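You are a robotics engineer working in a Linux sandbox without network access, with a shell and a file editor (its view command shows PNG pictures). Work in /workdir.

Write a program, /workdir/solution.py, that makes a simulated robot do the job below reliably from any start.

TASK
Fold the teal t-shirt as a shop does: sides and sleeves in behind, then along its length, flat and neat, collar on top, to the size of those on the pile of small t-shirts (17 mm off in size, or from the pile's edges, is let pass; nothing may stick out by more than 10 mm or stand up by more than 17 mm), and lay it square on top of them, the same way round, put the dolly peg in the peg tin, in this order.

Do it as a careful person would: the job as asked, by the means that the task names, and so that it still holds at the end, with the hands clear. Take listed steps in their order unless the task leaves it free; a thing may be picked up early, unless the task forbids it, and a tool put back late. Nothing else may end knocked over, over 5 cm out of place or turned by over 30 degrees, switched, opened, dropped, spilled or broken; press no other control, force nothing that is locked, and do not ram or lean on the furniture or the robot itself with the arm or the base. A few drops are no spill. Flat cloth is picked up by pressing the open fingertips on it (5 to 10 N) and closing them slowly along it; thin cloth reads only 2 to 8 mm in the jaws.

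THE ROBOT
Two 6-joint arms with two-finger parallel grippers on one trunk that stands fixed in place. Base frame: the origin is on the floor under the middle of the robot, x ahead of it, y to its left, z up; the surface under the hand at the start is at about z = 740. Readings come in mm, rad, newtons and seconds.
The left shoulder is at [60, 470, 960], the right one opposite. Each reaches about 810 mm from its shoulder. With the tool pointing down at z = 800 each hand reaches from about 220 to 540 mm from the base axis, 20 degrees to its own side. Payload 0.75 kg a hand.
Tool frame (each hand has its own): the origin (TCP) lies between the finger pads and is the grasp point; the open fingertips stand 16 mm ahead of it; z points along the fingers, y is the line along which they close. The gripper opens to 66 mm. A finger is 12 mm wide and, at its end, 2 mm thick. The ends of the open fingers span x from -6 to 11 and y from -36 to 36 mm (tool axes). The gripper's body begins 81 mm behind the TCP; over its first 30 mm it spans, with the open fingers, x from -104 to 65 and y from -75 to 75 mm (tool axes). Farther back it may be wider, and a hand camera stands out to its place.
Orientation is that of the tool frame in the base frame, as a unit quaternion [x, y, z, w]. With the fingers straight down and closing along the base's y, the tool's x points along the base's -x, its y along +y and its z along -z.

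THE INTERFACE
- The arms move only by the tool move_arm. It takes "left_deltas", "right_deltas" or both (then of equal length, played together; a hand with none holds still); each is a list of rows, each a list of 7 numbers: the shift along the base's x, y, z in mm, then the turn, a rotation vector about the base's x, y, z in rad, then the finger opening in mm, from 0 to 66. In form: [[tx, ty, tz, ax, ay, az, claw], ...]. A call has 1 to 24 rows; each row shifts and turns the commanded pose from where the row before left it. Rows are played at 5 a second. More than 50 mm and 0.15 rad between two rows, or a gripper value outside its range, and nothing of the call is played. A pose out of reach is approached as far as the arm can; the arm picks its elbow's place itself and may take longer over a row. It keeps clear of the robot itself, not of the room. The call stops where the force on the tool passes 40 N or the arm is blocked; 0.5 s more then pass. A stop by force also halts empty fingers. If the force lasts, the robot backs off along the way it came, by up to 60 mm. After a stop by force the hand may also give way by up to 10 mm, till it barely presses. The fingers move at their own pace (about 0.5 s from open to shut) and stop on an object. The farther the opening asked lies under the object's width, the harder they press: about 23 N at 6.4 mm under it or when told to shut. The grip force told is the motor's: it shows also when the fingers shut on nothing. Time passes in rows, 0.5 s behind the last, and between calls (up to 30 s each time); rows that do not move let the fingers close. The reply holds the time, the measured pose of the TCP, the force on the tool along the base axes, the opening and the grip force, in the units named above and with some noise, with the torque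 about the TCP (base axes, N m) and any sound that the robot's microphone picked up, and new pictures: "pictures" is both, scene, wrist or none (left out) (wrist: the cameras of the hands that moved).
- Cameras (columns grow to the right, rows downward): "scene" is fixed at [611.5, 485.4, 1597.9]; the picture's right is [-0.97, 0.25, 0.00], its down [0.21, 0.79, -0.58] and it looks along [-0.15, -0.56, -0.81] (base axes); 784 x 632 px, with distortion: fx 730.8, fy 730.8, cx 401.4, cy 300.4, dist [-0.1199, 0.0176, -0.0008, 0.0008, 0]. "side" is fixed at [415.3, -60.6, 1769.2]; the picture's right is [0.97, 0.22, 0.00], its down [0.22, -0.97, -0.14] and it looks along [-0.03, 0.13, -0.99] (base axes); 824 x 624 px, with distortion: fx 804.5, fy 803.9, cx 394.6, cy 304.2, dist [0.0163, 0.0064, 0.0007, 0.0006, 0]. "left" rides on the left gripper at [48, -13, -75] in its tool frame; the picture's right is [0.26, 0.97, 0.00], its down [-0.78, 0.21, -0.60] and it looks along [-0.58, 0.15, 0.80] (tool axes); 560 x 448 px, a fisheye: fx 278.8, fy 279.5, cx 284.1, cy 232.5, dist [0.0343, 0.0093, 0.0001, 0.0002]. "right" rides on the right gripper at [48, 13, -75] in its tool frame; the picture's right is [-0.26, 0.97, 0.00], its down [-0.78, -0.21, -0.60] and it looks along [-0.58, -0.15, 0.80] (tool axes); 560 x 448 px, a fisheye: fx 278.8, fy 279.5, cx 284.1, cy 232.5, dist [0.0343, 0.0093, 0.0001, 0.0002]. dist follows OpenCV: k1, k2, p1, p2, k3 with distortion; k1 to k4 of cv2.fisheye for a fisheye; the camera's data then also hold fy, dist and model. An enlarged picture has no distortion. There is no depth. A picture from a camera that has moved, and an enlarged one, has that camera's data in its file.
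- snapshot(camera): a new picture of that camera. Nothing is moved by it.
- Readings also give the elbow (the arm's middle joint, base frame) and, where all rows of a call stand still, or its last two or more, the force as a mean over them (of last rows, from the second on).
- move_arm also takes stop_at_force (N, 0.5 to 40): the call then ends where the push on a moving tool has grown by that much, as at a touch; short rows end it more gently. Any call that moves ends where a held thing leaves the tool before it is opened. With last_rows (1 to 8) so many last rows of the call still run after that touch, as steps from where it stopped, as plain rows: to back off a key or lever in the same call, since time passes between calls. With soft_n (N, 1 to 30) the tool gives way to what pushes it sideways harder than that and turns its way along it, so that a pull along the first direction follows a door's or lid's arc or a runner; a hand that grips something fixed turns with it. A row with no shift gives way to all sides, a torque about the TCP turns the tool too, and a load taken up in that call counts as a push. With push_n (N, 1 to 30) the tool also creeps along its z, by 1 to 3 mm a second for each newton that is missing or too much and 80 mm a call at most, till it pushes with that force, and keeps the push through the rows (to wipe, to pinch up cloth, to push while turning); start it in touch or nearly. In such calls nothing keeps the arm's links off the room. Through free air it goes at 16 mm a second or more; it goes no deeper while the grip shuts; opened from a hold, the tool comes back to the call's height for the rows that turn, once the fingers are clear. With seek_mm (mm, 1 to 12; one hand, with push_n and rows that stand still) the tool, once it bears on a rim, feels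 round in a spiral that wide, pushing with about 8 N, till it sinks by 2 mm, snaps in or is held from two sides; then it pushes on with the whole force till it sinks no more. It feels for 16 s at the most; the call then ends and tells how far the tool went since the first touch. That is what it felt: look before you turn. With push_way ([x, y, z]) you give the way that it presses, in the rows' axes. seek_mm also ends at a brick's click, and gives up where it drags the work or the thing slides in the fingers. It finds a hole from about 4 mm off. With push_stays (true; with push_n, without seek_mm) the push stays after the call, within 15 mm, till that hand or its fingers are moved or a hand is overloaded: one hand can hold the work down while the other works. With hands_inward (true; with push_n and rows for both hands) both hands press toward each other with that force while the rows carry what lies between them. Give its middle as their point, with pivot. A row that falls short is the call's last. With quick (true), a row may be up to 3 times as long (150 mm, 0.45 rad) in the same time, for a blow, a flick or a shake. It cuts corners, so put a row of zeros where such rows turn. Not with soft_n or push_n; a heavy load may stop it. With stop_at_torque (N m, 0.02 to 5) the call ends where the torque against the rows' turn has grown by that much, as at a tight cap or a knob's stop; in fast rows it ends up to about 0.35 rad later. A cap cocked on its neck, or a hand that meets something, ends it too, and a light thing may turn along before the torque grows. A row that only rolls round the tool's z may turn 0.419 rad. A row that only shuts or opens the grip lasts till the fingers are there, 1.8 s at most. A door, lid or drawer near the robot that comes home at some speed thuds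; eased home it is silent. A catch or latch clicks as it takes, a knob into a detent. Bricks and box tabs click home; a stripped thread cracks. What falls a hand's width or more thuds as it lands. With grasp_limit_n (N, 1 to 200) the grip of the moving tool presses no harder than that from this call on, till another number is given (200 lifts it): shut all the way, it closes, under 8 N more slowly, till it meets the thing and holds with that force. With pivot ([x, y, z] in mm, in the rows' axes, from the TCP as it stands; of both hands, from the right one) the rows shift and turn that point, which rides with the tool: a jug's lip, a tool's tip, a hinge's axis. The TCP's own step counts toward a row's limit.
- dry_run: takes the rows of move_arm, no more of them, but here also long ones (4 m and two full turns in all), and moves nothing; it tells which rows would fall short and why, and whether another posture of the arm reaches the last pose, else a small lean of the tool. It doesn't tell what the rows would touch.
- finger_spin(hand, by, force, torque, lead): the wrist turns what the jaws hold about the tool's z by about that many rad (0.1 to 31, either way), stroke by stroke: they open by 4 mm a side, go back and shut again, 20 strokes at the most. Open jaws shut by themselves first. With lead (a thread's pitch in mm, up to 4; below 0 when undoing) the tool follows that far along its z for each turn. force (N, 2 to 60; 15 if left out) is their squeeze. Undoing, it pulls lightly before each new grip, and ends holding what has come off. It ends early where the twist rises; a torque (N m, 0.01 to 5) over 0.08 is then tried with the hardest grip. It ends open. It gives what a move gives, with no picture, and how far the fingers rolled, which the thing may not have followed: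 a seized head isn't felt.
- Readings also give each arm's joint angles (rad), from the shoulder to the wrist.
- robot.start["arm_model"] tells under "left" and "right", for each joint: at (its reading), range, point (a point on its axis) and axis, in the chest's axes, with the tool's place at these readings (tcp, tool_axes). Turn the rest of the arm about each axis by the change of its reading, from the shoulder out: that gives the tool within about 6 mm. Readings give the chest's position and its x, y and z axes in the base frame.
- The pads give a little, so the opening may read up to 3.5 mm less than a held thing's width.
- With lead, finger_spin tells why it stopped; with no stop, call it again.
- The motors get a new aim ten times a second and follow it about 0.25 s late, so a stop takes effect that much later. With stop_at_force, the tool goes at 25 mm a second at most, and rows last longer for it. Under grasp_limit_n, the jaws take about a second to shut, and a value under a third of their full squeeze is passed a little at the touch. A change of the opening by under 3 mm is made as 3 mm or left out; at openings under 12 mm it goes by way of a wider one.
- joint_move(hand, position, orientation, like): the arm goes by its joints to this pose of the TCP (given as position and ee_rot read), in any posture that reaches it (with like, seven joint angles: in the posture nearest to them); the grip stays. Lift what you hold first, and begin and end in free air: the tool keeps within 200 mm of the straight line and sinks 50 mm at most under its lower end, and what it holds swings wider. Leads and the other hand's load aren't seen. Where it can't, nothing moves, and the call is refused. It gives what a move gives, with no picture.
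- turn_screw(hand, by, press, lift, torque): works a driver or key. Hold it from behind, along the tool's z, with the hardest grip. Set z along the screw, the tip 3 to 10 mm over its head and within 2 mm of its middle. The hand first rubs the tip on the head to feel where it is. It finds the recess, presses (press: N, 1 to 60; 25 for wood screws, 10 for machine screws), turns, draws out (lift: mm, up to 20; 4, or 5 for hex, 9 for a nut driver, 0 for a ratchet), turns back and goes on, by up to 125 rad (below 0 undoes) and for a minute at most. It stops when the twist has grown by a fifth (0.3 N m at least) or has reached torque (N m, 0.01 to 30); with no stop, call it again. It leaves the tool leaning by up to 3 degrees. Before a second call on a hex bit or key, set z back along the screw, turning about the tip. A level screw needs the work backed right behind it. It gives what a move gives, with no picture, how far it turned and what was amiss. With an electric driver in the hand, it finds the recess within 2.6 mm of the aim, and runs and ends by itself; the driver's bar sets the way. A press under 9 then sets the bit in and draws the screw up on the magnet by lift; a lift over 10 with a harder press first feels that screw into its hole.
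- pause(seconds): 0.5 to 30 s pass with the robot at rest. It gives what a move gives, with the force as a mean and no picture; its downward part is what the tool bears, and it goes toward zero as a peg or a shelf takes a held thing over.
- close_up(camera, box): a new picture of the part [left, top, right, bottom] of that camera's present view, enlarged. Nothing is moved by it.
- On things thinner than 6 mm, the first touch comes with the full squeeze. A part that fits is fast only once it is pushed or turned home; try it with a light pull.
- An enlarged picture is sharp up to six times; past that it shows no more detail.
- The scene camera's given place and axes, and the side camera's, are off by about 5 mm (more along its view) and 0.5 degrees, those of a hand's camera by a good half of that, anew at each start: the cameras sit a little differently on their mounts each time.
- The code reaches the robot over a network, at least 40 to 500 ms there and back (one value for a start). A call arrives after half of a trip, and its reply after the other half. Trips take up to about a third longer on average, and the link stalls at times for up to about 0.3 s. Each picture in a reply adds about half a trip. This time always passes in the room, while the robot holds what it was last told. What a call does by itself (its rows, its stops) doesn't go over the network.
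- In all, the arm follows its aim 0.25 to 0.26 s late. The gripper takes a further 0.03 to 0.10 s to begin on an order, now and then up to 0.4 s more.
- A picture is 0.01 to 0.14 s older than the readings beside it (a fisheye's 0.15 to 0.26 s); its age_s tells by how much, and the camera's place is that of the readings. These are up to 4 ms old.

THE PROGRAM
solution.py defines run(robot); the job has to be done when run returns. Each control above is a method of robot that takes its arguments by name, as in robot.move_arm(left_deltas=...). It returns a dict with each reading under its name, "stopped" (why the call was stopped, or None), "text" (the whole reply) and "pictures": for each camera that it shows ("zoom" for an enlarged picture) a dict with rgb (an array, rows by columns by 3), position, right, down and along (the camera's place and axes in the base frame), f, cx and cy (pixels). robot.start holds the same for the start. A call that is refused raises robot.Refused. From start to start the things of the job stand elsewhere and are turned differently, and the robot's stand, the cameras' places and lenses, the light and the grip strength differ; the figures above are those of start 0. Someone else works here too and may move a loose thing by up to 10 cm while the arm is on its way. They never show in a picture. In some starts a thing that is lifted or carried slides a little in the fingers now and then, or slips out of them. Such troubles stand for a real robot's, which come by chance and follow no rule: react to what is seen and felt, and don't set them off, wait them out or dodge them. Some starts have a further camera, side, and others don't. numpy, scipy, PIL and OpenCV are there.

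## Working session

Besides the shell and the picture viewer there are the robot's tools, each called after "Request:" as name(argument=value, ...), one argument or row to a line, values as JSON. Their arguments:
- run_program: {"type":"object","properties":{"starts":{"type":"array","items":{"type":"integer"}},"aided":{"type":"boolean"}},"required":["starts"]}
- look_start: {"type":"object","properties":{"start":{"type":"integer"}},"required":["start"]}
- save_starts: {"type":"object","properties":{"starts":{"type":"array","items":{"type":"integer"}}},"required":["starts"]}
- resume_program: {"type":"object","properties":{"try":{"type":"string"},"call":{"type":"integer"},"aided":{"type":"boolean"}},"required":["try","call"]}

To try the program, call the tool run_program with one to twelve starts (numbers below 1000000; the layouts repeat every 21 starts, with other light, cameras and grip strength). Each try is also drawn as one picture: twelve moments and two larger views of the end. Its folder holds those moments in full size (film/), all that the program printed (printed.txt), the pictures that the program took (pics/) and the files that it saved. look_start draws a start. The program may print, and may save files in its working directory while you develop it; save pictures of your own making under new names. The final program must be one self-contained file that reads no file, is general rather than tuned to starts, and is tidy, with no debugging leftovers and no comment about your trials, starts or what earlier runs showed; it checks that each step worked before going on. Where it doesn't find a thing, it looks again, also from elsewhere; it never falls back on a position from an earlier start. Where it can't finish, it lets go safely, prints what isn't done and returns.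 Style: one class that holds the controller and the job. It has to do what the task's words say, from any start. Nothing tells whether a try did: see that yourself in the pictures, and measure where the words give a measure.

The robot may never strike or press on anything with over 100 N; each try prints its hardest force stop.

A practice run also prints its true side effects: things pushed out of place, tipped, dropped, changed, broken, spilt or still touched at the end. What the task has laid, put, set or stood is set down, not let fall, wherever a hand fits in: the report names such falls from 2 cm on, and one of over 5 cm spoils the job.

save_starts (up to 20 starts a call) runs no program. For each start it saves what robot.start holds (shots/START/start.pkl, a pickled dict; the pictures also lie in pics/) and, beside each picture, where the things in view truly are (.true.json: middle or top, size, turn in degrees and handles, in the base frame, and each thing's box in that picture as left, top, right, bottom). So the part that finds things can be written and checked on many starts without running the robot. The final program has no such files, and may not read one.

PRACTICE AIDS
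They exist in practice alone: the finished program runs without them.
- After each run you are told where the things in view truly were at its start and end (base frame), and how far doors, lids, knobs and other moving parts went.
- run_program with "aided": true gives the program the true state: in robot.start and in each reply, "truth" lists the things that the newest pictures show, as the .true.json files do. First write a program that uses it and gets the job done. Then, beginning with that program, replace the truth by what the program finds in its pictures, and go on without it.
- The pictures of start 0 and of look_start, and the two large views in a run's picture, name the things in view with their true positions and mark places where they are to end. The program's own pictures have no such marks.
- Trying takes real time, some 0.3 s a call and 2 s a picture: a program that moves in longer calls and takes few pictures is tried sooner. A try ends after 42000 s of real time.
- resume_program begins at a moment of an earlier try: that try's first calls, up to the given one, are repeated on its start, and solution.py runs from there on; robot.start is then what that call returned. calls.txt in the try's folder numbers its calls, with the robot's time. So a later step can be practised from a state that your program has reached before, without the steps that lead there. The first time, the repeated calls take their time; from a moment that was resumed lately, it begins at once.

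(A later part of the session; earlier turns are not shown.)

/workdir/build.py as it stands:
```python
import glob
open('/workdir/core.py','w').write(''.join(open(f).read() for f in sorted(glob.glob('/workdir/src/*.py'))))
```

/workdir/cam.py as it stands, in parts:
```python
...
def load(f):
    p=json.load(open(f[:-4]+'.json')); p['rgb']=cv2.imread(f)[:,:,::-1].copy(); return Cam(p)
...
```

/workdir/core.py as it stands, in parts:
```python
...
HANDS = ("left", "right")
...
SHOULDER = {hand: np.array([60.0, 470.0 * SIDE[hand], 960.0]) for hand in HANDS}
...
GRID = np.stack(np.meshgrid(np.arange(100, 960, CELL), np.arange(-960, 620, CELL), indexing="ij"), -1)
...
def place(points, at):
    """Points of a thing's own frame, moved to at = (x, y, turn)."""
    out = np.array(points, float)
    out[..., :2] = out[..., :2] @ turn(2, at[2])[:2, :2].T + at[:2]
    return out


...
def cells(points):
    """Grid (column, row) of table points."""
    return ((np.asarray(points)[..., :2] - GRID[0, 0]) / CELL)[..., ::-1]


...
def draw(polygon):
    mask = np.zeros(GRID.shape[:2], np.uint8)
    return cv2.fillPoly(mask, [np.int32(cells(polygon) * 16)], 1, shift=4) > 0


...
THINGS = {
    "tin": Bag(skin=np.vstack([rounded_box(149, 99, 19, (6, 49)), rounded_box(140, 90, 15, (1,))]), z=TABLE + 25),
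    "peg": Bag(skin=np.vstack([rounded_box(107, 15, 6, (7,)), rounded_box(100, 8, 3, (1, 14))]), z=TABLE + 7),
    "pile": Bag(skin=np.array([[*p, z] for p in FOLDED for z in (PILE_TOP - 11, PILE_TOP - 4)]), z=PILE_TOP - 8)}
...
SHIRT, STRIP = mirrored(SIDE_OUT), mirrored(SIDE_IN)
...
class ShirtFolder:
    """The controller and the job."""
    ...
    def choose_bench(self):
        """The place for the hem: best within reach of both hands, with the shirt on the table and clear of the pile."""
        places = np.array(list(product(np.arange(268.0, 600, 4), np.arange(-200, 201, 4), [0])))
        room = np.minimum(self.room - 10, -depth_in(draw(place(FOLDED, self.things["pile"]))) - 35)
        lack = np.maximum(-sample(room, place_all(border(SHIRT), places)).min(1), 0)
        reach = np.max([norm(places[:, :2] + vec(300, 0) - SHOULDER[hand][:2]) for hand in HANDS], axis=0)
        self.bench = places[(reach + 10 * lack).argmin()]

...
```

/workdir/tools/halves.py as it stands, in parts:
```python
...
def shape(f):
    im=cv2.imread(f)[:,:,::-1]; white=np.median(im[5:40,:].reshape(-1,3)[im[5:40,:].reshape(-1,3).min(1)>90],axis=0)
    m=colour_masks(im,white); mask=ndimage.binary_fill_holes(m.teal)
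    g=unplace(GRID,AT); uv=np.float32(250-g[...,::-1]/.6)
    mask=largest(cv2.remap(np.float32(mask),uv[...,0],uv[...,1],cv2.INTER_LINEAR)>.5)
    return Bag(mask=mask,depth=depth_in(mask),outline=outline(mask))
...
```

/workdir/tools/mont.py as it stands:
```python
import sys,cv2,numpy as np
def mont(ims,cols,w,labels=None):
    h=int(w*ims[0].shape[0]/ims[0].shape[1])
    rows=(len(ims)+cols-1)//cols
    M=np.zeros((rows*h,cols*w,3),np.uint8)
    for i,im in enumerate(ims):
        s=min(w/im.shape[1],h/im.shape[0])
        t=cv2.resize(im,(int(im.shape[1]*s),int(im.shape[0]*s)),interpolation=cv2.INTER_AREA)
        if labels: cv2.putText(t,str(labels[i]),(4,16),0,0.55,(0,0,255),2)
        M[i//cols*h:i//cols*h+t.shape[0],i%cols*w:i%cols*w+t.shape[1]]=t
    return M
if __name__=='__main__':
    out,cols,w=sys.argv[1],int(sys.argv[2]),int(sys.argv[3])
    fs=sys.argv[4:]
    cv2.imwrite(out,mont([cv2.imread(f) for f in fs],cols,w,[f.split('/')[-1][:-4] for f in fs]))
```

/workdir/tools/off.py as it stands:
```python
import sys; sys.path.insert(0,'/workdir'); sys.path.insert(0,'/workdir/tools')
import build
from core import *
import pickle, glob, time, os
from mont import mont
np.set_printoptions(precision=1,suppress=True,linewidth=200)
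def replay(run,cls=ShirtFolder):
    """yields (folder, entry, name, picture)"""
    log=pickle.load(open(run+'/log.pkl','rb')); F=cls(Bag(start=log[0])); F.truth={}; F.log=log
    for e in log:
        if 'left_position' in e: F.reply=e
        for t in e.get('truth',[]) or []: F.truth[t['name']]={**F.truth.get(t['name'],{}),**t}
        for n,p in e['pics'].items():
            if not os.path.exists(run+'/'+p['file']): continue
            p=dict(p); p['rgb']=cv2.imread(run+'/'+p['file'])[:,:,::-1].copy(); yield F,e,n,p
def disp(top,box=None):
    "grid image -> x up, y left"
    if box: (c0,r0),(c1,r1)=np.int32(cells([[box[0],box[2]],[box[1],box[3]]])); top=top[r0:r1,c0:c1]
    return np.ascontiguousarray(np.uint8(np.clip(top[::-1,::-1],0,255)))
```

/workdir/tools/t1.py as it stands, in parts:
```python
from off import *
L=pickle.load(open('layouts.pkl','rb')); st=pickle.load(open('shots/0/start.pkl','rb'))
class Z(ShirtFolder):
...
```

View /workdir/a.png

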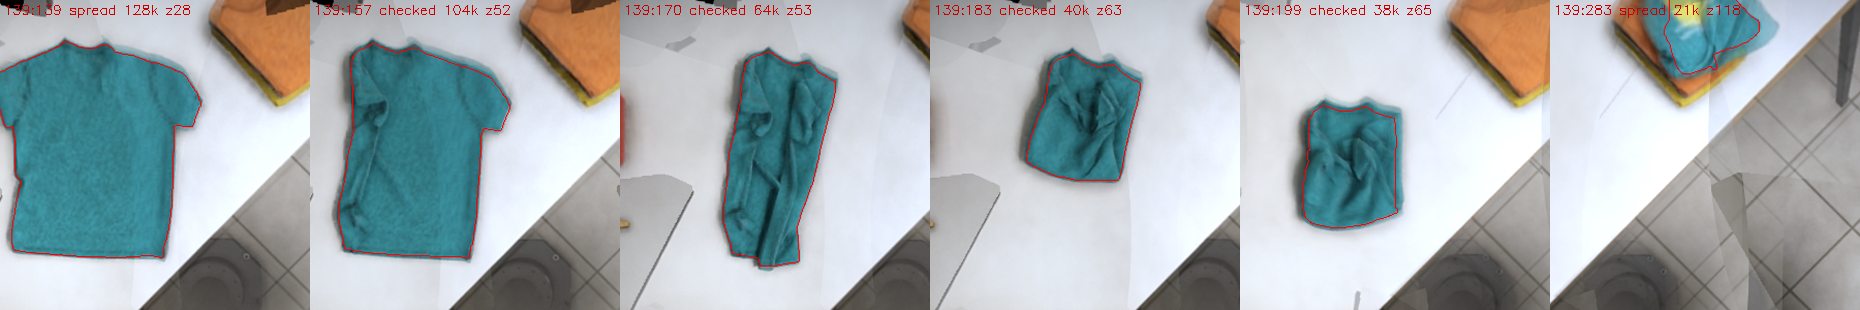

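View /workdir/b.png

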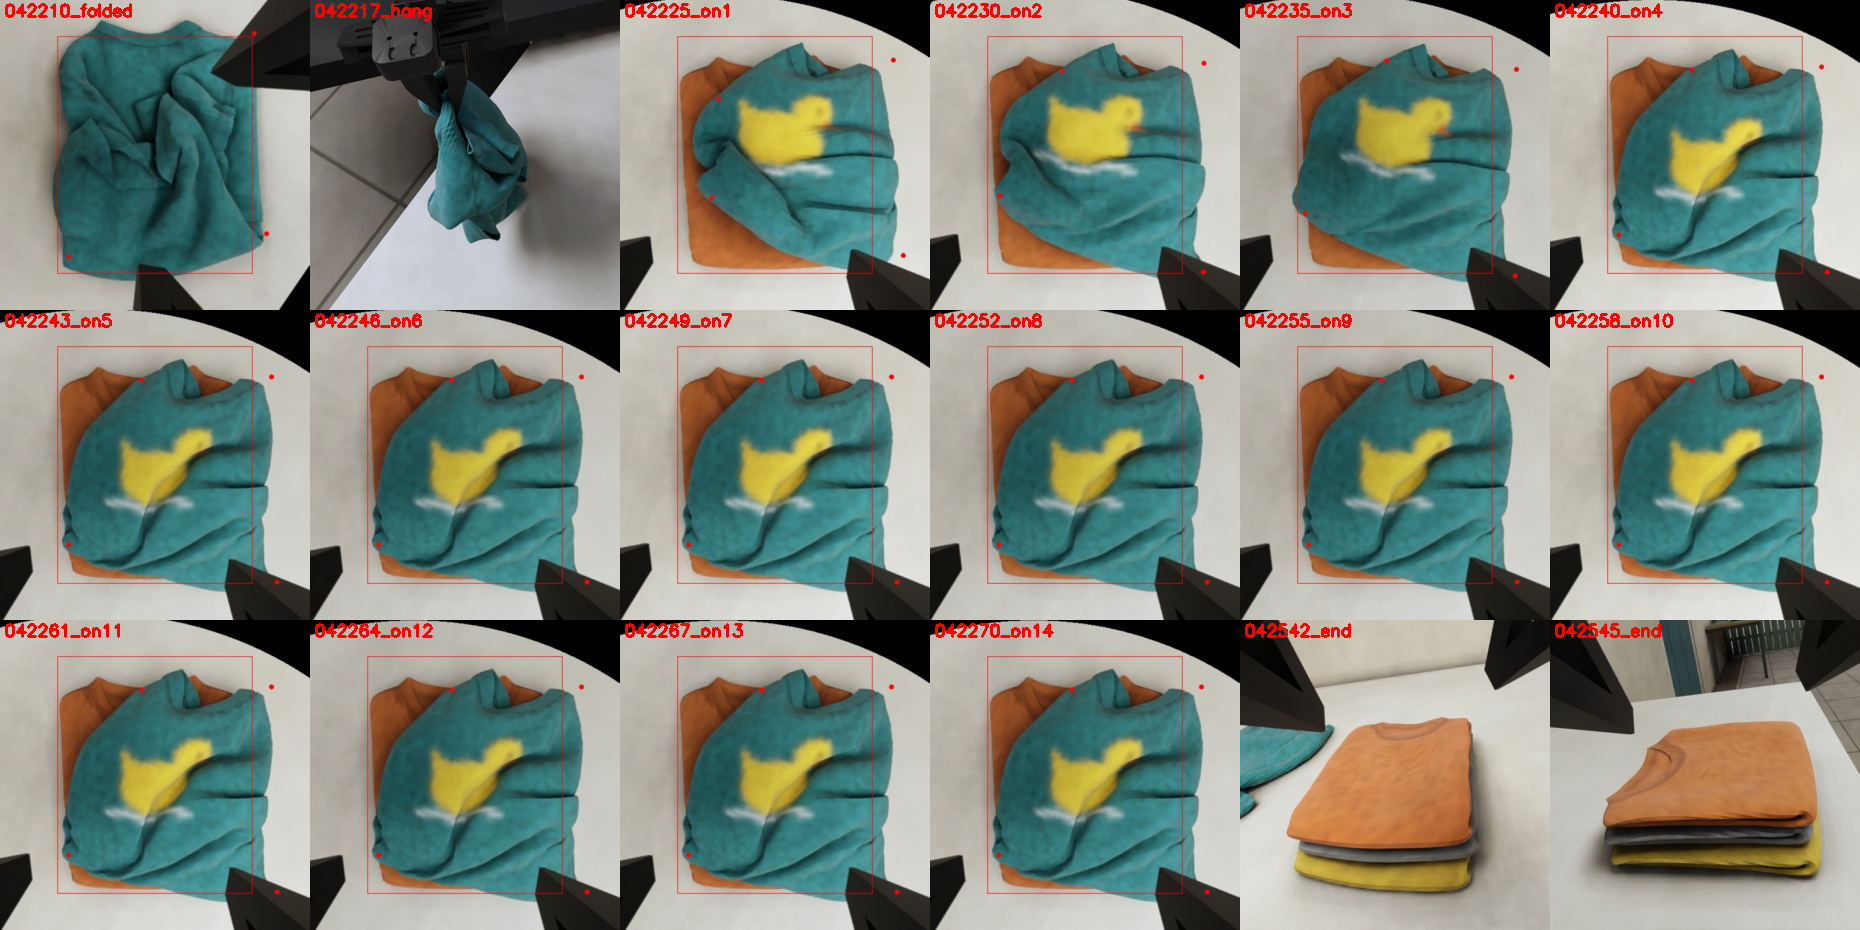

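```bash
cd /workdir; sed -n 96,175p runs/042_start139/out.txt | cut -c1-190
```

```text
#129 pull_taut/lead t=235.6 real=5 l:[ 608.  246. 1172.] t1.1 e=[ -2. -11.  -6.] Fz=7 g=2.9 r:[ 605.  -57. 1176.] t1.5 e=[-5.  8. -5.] Fz=1 g=2.5
#130 lay/lead t=239.4 real=29 l:[569. 240. 983.] t0.1 e=[200.  -8. 200.] Fz=2 g=2.9 r:[ 565.  -54. 1001.] t0.2 e=[196.   2. 214.] Fz=-3 g=2.2
#131 lay/lead t=242.7 real=31 l:[368. 244. 783.] t0.1 e=[-1. -5.  0.] Fz=3 g=2.9 r:[367. -54. 788.] t0.2 e=[-2.  2.  2.] Fz=-3 g=2.5
#132 lay/lead t=244.1 real=13 l:[343. 242. 746.] t0.1 e=[ 1. -3.  0.] Fz=3 g=2.9 r:[341. -52. 749.] t0.1 e=[-1.  0. -0.] Fz=3 g=2.2
#133 lay/release t=246.0 real=13 l:[317. 244. 796.] t0.1 e=[-0. -1. -0.] Fz=-6 g=25.9 r:[317. -56. 799.] t0.1 e=[-0. -3. -1.] Fz=-5 g=26.3
#134 look_from/travel t=251.0 real=3 l:[ 389.  230. 1015.] t0.4 e=[ -71.   15. -145.] Fz=-6 g=65.9 r:[ 389. -136. 1013.] t0.4 e=[ -71.   79. -147.] Fz=-6 g=65.9
#135 look_from/travel t=255.8 real=3 l:[ 462.  214. 1158.] t0.4 e=[ 2. -1. -2.] Fz=-10 g=65.9 r:[ 462. -218. 1157.] t0.4 e=[ 2. -3. -3.] Fz=-9 g=65.9
==  spread n=139 area=128248 hid=0.00 duck=0 [[311.0, -20.0, 752.0], [334.0, 267.0, 742.0], [645.0, 281.0, 745.0], [621.0, -67.0, 741.0]] [732.0, 124.0, 742.0] [539.0, 117.0, 745.0] 768.0
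FIT [312.  126.1] -2.3 0.902 [  -0.5 -203.7] [415.7 201.8] size [416.2 405.4] sleeve 4724.0
#140 pinch/travel t=261.7 real=3 l:[350. 264. 782.] t0.1 e=[-2.  0.  0.] Fz=4 g=36.0 r:[ 299. -471. 1080.] t0.0 e=[-1. -1. -0.] Fz=5 g=36.0
#142 fold_side/pinch t=263.2 real=5 l:[350. 259. 737.] t0.1 e=[ 0. -1.  3.] Fz=13 g=35.6
#143 fold_side/pinch t=264.2 real=10 l:[350. 257. 738.] t0.1 e=[ 1. -3.  4.] Fz=14 g=2.9
#144 fold_over/lead t=266.0 real=17 l:[347. 205. 767.] t0.1 e=[-1.  0. -1.] Fz=2 g=2.5
#145 fold_over/release t=268.0 real=14 l:[347. 174. 818.] t0.1 e=[-0. -1.  1.] Fz=-6 g=39.6
#146 pinch/travel t=270.9 real=2 l:[609. 289. 780.] t0.1 e=[-1.  1. -2.] Fz=3 g=35.6
#148 fold_side/pinch t=272.5 real=6 l:[609. 290. 736.] t0.1 e=[2. 1. 2.] Fz=6 g=35.6
#149 fold_side/pinch t=273.2 real=9 l:[610. 290. 736.] t0.1 e=[3. 1. 6.] Fz=10 g=35.6
#150 fold_side/pinch t=274.2 real=13 l:[610. 287. 736.] t0.1 e=[ 3. -2.  6.] Fz=11 g=3.6
#151 fold_over/lead t=276.4 real=30 l:[606. 174. 775.] t0.3 e=[-1. -1. -1.] Fz=2 g=3.2
#152 fold_over/release t=278.6 real=19 l:[606. 142. 827.] t0.5 e=[ 0. -2.  1.] Fz=-6 g=40.3
#153 look_from/travel t=283.0 real=6 l:[ 461.  214. 1161.] t0.4 e=[ 1. -1.  1.] Fz=-7 g=65.9 r:[ 460. -214. 1159.] t0.4 e=[ 0.  1. -1.] Fz=-10 g=65.9
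==  checked n=157 area=104048 hid=0.00 duck=0 [[308.0, -10.0, 754.0], [363.0, 189.0, 752.0], [617.0, 196.0, 761.0], [617.0, -67.0, 741.0]] [730.0, 128.0, 742.0] [538.0, 106.0, 747.0] 792.0
FIT [312.  141.8] -2.3 0.900 [   3.3 -217.7] [412.1 106.1] size [408.8 323.8]
   SIDES [102.7  84.3] in old frame [118.4 100.4]
#158 pinch/travel t=288.9 real=3 l:[326.   5. 781.] t0.1 e=[-2.  2. -1.] Fz=4 g=36.0 r:[595. -68. 786.] t0.6 e=[-2.  1. -0.] Fz=3 g=36.0
#161 fold_side/pinch t=290.8 real=9 l:[323.   0. 738.] t0.1 e=[ 1. -1.  4.] Fz=10 g=36.4 r:[600. -68. 748.] t0.6 e=[ 3.  3. 10.] Fz=9 g=36.0
#162 fold_side/pinch t=296.4 real=74 l:[323.   0. 738.] t0.1 e=[ 1. -1.  4.] Fz=9 g=4.3 r:[600. -65. 748.] t0.6 e=[ 2.  6. 10.] Fz=7 g=4.0
#163 fold_over/lead t=302.4 real=74 l:[302. 137. 779.] t0.2 e=[  7. -13.   5.] Fz=-5 g=4.0 r:[580.  69. 796.] t0.9 e=[10. -4.  5.] Fz=-6 g=3.6
    !! ["right hand out of reach, approached as far as the arm can: row 15 (row 15: the arm can't take that pose from this posture; short by 12.0 mm and 0.105 rad)"]
#164 fold_over/lead t=303.6 real=14 l:[296. 149. 781.] t0.2 e=[ 1. -1.  7.] Fz=-4 g=4.0 r:[575.  76. 813.] t0.9 e=[ 5.  3. 22.] Fz=3 g=3.6
#165 fold_over/release t=305.7 real=12 l:[298. 179. 830.] t0.2 e=[ 1. -0.  6.] Fz=-6 g=40.0 r:[576.  74. 860.] t0.9 e=[ 6.  1. 19.] Fz=-2 g=39.6
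#166 look_from/travel t=310.3 real=3 l:[ 462.  215. 1163.] t0.4 e=[2. 0. 3.] Fz=-10 g=65.9 r:[ 463. -213. 1185.] t0.4 e=[ 3.  2. 25.] Fz=-7 g=65.9
==  checked n=170 area=63748 hid=0.00 duck=0 [[296.0, 146.0, 762.0], [357.0, 180.0, 751.0], [605.0, 190.0, 762.0], [609.0, 58.0, 768.0]] [704.0, 103.0, 742.0] [519.0, 134.0, 751.0] 793.0
FIT [294.2 175.9] -10.1 0.821 [  1.8 -91.5] [413.7  90.3] size [411.9 181.8]
   SIDES [73.4 94. ] [-66.9 -92. ] in old frame [104.4  71.9] [-59.5 -78.2]
SQ [296.  186.4] -11.9 [  2.4 -90.5] [412.3  91.1] size [409.9 181.6] width 174.3
#171 pinch/travel t=316.3 real=4 l:[ 392.  210. 1007.] t-0.1 e=[ 59.   1. 217.] Fz=5 g=36.0 r:[ 385.  -46. 1006.] t0.7 e=[  69. -153.  209.] Fz=4 g=35.6
#172 pinch/travel t=321.1 real=3 l:[330. 210. 792.] t-0.1 e=[-2. -0.  2.] Fz=4 g=36.0 r:[316. 107. 795.] t0.7 e=[-0. -1. -2.] Fz=2 g=35.6
#175 fold_hem/pinch t=322.9 real=7 l:[329. 205. 738.] t-0.1 e=[-2.  1.  4.] Fz=12 g=43.6 r:[322. 103. 748.] t0.7 e=[3. 2. 7.] Fz=9 g=43.6
#176 fold_hem/pinch t=324.8 real=21 l:[331. 201. 738.] t-0.1 e=[-0. -3.  4.] Fz=12 g=3.6 r:[323. 104. 748.] t0.7 e=[5. 2. 7.] Fz=7 g=3.2
#177 fold_over/lead t=330.0 real=68 l:[586. 167. 786.] t0.4 e=[-1. -2. -0.] Fz=2 g=3.2 r:[564.  78. 793.] t1.0 e=[1. 0. 0.] Fz=7 g=3.2
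#178 fold_over/release t=333.7 real=47 l:[616. 163. 839.] t0.6 e=[-1. -3.  3.] Fz=-5 g=40.3 r:[568.  77. 841.] t0.9 e=[-1. -0. -2.] Fz=-4 g=40.0
#179 look_from/travel t=338.3 real=8 l:[ 460.  214. 1165.] t0.4 e=[-0. -1.  5.] Fz=-6 g=65.9 r:[ 461. -215. 1162.] t0.4 e=[1. 0. 2.] Fz=-7 g=65.9
==  checked n=183 area=40200 hid=0.00 duck=0 [[636.0, 119.0, 746.0], [630.0, 168.0, 768.0], [603.0, 191.0, 756.0], [610.0, 58.0, 768.0]] [704.0, 105.0, 742.0] [572.0, 131.0, 756.0] 803.0
FIT [576.4 129.2] -13.9 0.905 [-117.8  -91.6] [119.6  94.9] size [237.5 186.5]
#184 pinch/travel t=344.6 real=3 l:[508. 231. 792.] t0.1 e=[-0.  0. -2.] Fz=3 g=36.0 r:[474.  77. 798.] t0.7 e=[-1. -1. -3.] Fz=4 g=36.0
#187 slide/pinch t=346.5 real=12 l:[511. 232. 740.] t0.1 e=[ 1. -1.  6.] Fz=11 g=41.8 r:[478.  68. 748.] t0.7 e=[4. 1. 7.] Fz=8 g=41.8
#188 slide/pinch t=347.9 real=24 l:[513. 231. 740.] t0.1 e=[ 3. -2.  6.] Fz=10 g=5.0 r:[481.  68. 748.] t0.7 e=[6. 2. 7.] Fz=5 g=4.3
#189 slide/lead t=349.9 real=38 l:[404. 159. 752.] t0.1 e=[ 1. -0.  2.] Fz=-3 g=5.0 r:[414.  -7. 758.] t0.7 e=[ 2. -0.  1.] Fz=-7 g=4.3
#190 slide/release t=351.7 real=22 l:[403. 159. 801.] t0.1 e=[-0. -1.  1.] Fz=-5 g=25.9 r:[413.  -8. 807.] t0.7 e=[ 1. -1. -0.] Fz=-5 g=26.3
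#191 look_from/travel t=357.1 real=4 l:[ 462.  214. 1159.] t0.4 e=[ 2. -1. -1.] Fz=-10 g=65.9 r:[ 462. -215. 1160.] t0.4 e=[ 2. -0.  0.] Fz=-10 g=65.9
#196 look_from/travel t=361.4 real=2 l:[ 419.  198. 1150.] t0.1 e=[41. 13. 10.] Fz=-6 g=65.9 r:[ 419. -198. 1150.] t0.1 e=[ 41. -13.  10.] Fz=-8 g=65.9
#197 look_from/travel t=364.8 real=2 l:[ 379.  184. 1140.] t0.1 e=[ 1. -1.  0.] Fz=-7 g=65.9 r:[ 379. -183. 1141.] t0.1 e=[1. 2. 1.] Fz=-11 g=65.9
==  checked n=199 area=38480 hid=0.00 duck=0 [[545.0, 80.0, 745.0], [522.0, 134.0, 773.0], [498.0, 145.0, 756.0], [534.0, 15.0, 768.0]] [615.0, 81.0, 742.0] [480.0, 79.0, 755.0] 805.0
FIT [488.3  85.5] -0.9 0.901 [-120.5  -92.4] [116.8  91.9] size [237.4 184.3]
SQ [488.3  84.6] -2.7 [-121.5  -94.1] [116.6  91.5] size [238.1 185.6] width 174.5
#200 look_from/travel t=369.1 real=2 l:[ 339.  327. 1112.] t0.0 e=[  39. -143.   32.] Fz=6 g=65.9 r:[ 485. -238. 1117.] t0.5 e=[-106.   53.   16.] Fz=-5 g=65.9
#201 look_from/travel t=372.3 real=2 l:[ 300.  469. 1081.] t0.0 e=[-0. -1.  1.] Fz=5 g=65.9 r:[ 592. -291. 1100.] t0.5 e=[ 2.  1. -0.] Fz=-7 g=65.9
#203 look_from/travel t=374.4 real=1 r:[ 616. -394. 1075.] t0.6 e=[1. 0. 1.] Fz=-7 g=65.9
#205 look_from/travel t=377.8 real=2 r:[ 633. -335. 1043.] t0.4 e=[-15. -61.  34.] Fz=-6 g=65.9
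#206 look_from/travel t=380.9 real=2 r:[ 648. -272. 1008.] t0.4 e=[ 0.  1. -1.] Fz=-7 g=65.9
PILE [ 730.6 -241. ] 41.3 [([734.0, -242.0], 40), ([745.0, -239.0], 42), ([738.0, -240.0], 39)]
#208 look_from/travel t=384.1 real=2 r:[463.  53. 950.] t0.5 e=[-1.  0. -1.] Fz=-5 g=65.9
REPORT folded com [-8. -6.] neck [127.   2.] [[-76, -108], [117, -96], [139, 55], [-99, 83]] z 15.0 65.0 slab [734.0, -242.0] -50.0
TIPS [[57, -2, 5], [31, 51, 33], [7, 61, 16], [49, -67, 28]]
#211 scoop/travel t=388.8 real=4 r:[416.   1. 796.] t0.9 e=[ 2. -1.  1.] Fz=4 g=61.9
#212 stack/scoop t=390.1 real=13 r:[417.   2. 770.] t0.9 e=[4. 1. 4.] Fz=7 g=61.6
#213 stack/scoop t=392.9 real=30 r:[508.  40. 772.] t0.9 e=[ 0. -1. -0.] Fz=6 g=61.9
#214 stack/scoop t=395.0 real=30 r:[500.  35. 752.] t0.8 e=[1. 2. 5.] Fz=7 g=9.0
#215 fold_and_stack/stack t=399.1 real=72 r:[ 410.  -18. 1014.] t0.0 e=[-2.  2. -1.] Fz=-5 g=8.3
#218 fold_and_stack/stack t=401.3 real=30 r:[ 603. -121. 1013.] t-0.2 e=[ 0. -1. -3.] Fz=-7 g=7.9
#219 fold_and_stack/stack t=403.9 real=53 r:[ 811. -332.  972.] t-1.2 e=[-0.  0. -2.] Fz=2 g=7.6
#220 fold_and_stack/stack t=407.1 real=74 r:[ 710. -194.  823.] t-0.9 e=[1. 1. 8.] Fz=0 g=7.6
#221 fold_and_stack/stack t=409.2 real=28 r:[ 670. -162.  918.] t-0.9 e=[-1.  1.  2.] Fz=-5 g=35.6
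STACK True [ 2.2 -0.9  1.6  0.5]
#222 look_from/travel t=414.0 real=3 r:[ 576. -265.  936.] t0.4 e=[-72.   8. -73.] Fz=-2 g=65.9
#223 look_from/travel t=418.8 real=3 r:[ 648. -274. 1008.] t0.4 e=[-0. -1. -1.] Fz=6 g=65.9
FIT [ 748.3 -261.9] 51.9 0.787 [-109.4  -90.2] [104.4 100.3] size [213.8 190.5]
LYING [[-14, -17], [10, -16], [-2, -34], [-3, -33]] over [ -7.5  26.5  -7.9 -18.4] size [213.8 190.5] 0.787
REPORT on1 com [ -7. -25.] neck [ 43. -83.] [[-98, -124], [92, -115], [53, 54], [-42, 61]] z 18.0 57.0 slab [734.0, -242.0] -50.0
```

```bash
cd /workdir; cat > tools/t3.py <<'EOF'
from off import *
L=pickle.load(open('layouts.pkl','rb')); st=pickle.load(open('shots/0/start.pkl','rb'))
ims=[]
for k,l in L.items():
    F=ShirtFolder(Bag(start=st)); F.things=dict(l.things); F.room=l.room; F.choose_bench(); print(k,F.bench,l.things['pile'][:2],np.degrees(l.things['pile'][2]).round())
    im=np.zeros((*GRID.shape[:2],3),np.uint8); im[l.room>0]=200; im[l.cloth.mask]=(150,150,0)
    for n,at in l.things.items(): im[draw(cv2.convexHull(np.float32(place(THINGS[n].skin,at)[:,:2]))[:,0])]=(0,100,230)
    cv2.polylines(im,[np.int32(cells(place(SHIRT,F.bench)))],True,(255,0,0),2)
    for h in HANDS: cv2.circle(im,np.int32(cells(SHOULDER[h])).tolist(),360,(0,150,0),1)
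    im=cv2.resize(disp(im),(395,215),interpolation=cv2.INTER_AREA); cv2.putText(im,str(k),(3,14),0,.5,(0,0,255),1); ims.append(im)
cv2.imwrite('a.png',mont(ims,5,395))
EOF
rm -f a.png; python tools/t3.py
```

```text
0 [292.   0.   0.] [ 527.6 -533.5] 30.0
1 [268.   0.   0.] [ 369.6 -685. ] -5.0
2 [268.   0.   0.] [ 365.5 -731. ] -25.0
3 [292.   0.   0.] [ 551.4 -648.3] 31.0
4 [268.   0.   0.] [ 461.6 -584.7] 25.0
5 [268.   0.   0.] [ 508.9 -668.7] 22.0
6 [268.   0.   0.] [ 533.4 -505.5] -19.0
7 [280.   0.   0.] [ 499.8 -618.5] 24.0
8 [284.   0.   0.] [ 535.6 -686.8] 1.0
9 [268.   0.   0.] [ 512.1 -641.5] -27.0
10 [268.   0.   0.] [ 371.8 -622.4] 21.0
11 [268.   0.   0.] [ 485.7 -647.4] -8.0
12 [268.   0.   0.] [ 524.  -569.9] 22.0
13 [316.  88.   0.] [ 724.7 -253.4] 40.0
14 [268.   0.   0.] [ 432.3 -631.8] 8.0
15 [268.   0.   0.] [ 453.  -594.3] 16.0
16 [268.   0.   0.] [ 430.7 -752.8] 24.0
17 [288.   0.   0.] [ 606.1 -602.7] 21.0
18 [268.   0.   0.] [ 359.8 -629.1] 23.0
19 [268.   0.   0.] [ 535.3 -493.9] 6.0
20 [268.   0.   0.] [ 349.9 -706.7] 6.0
```

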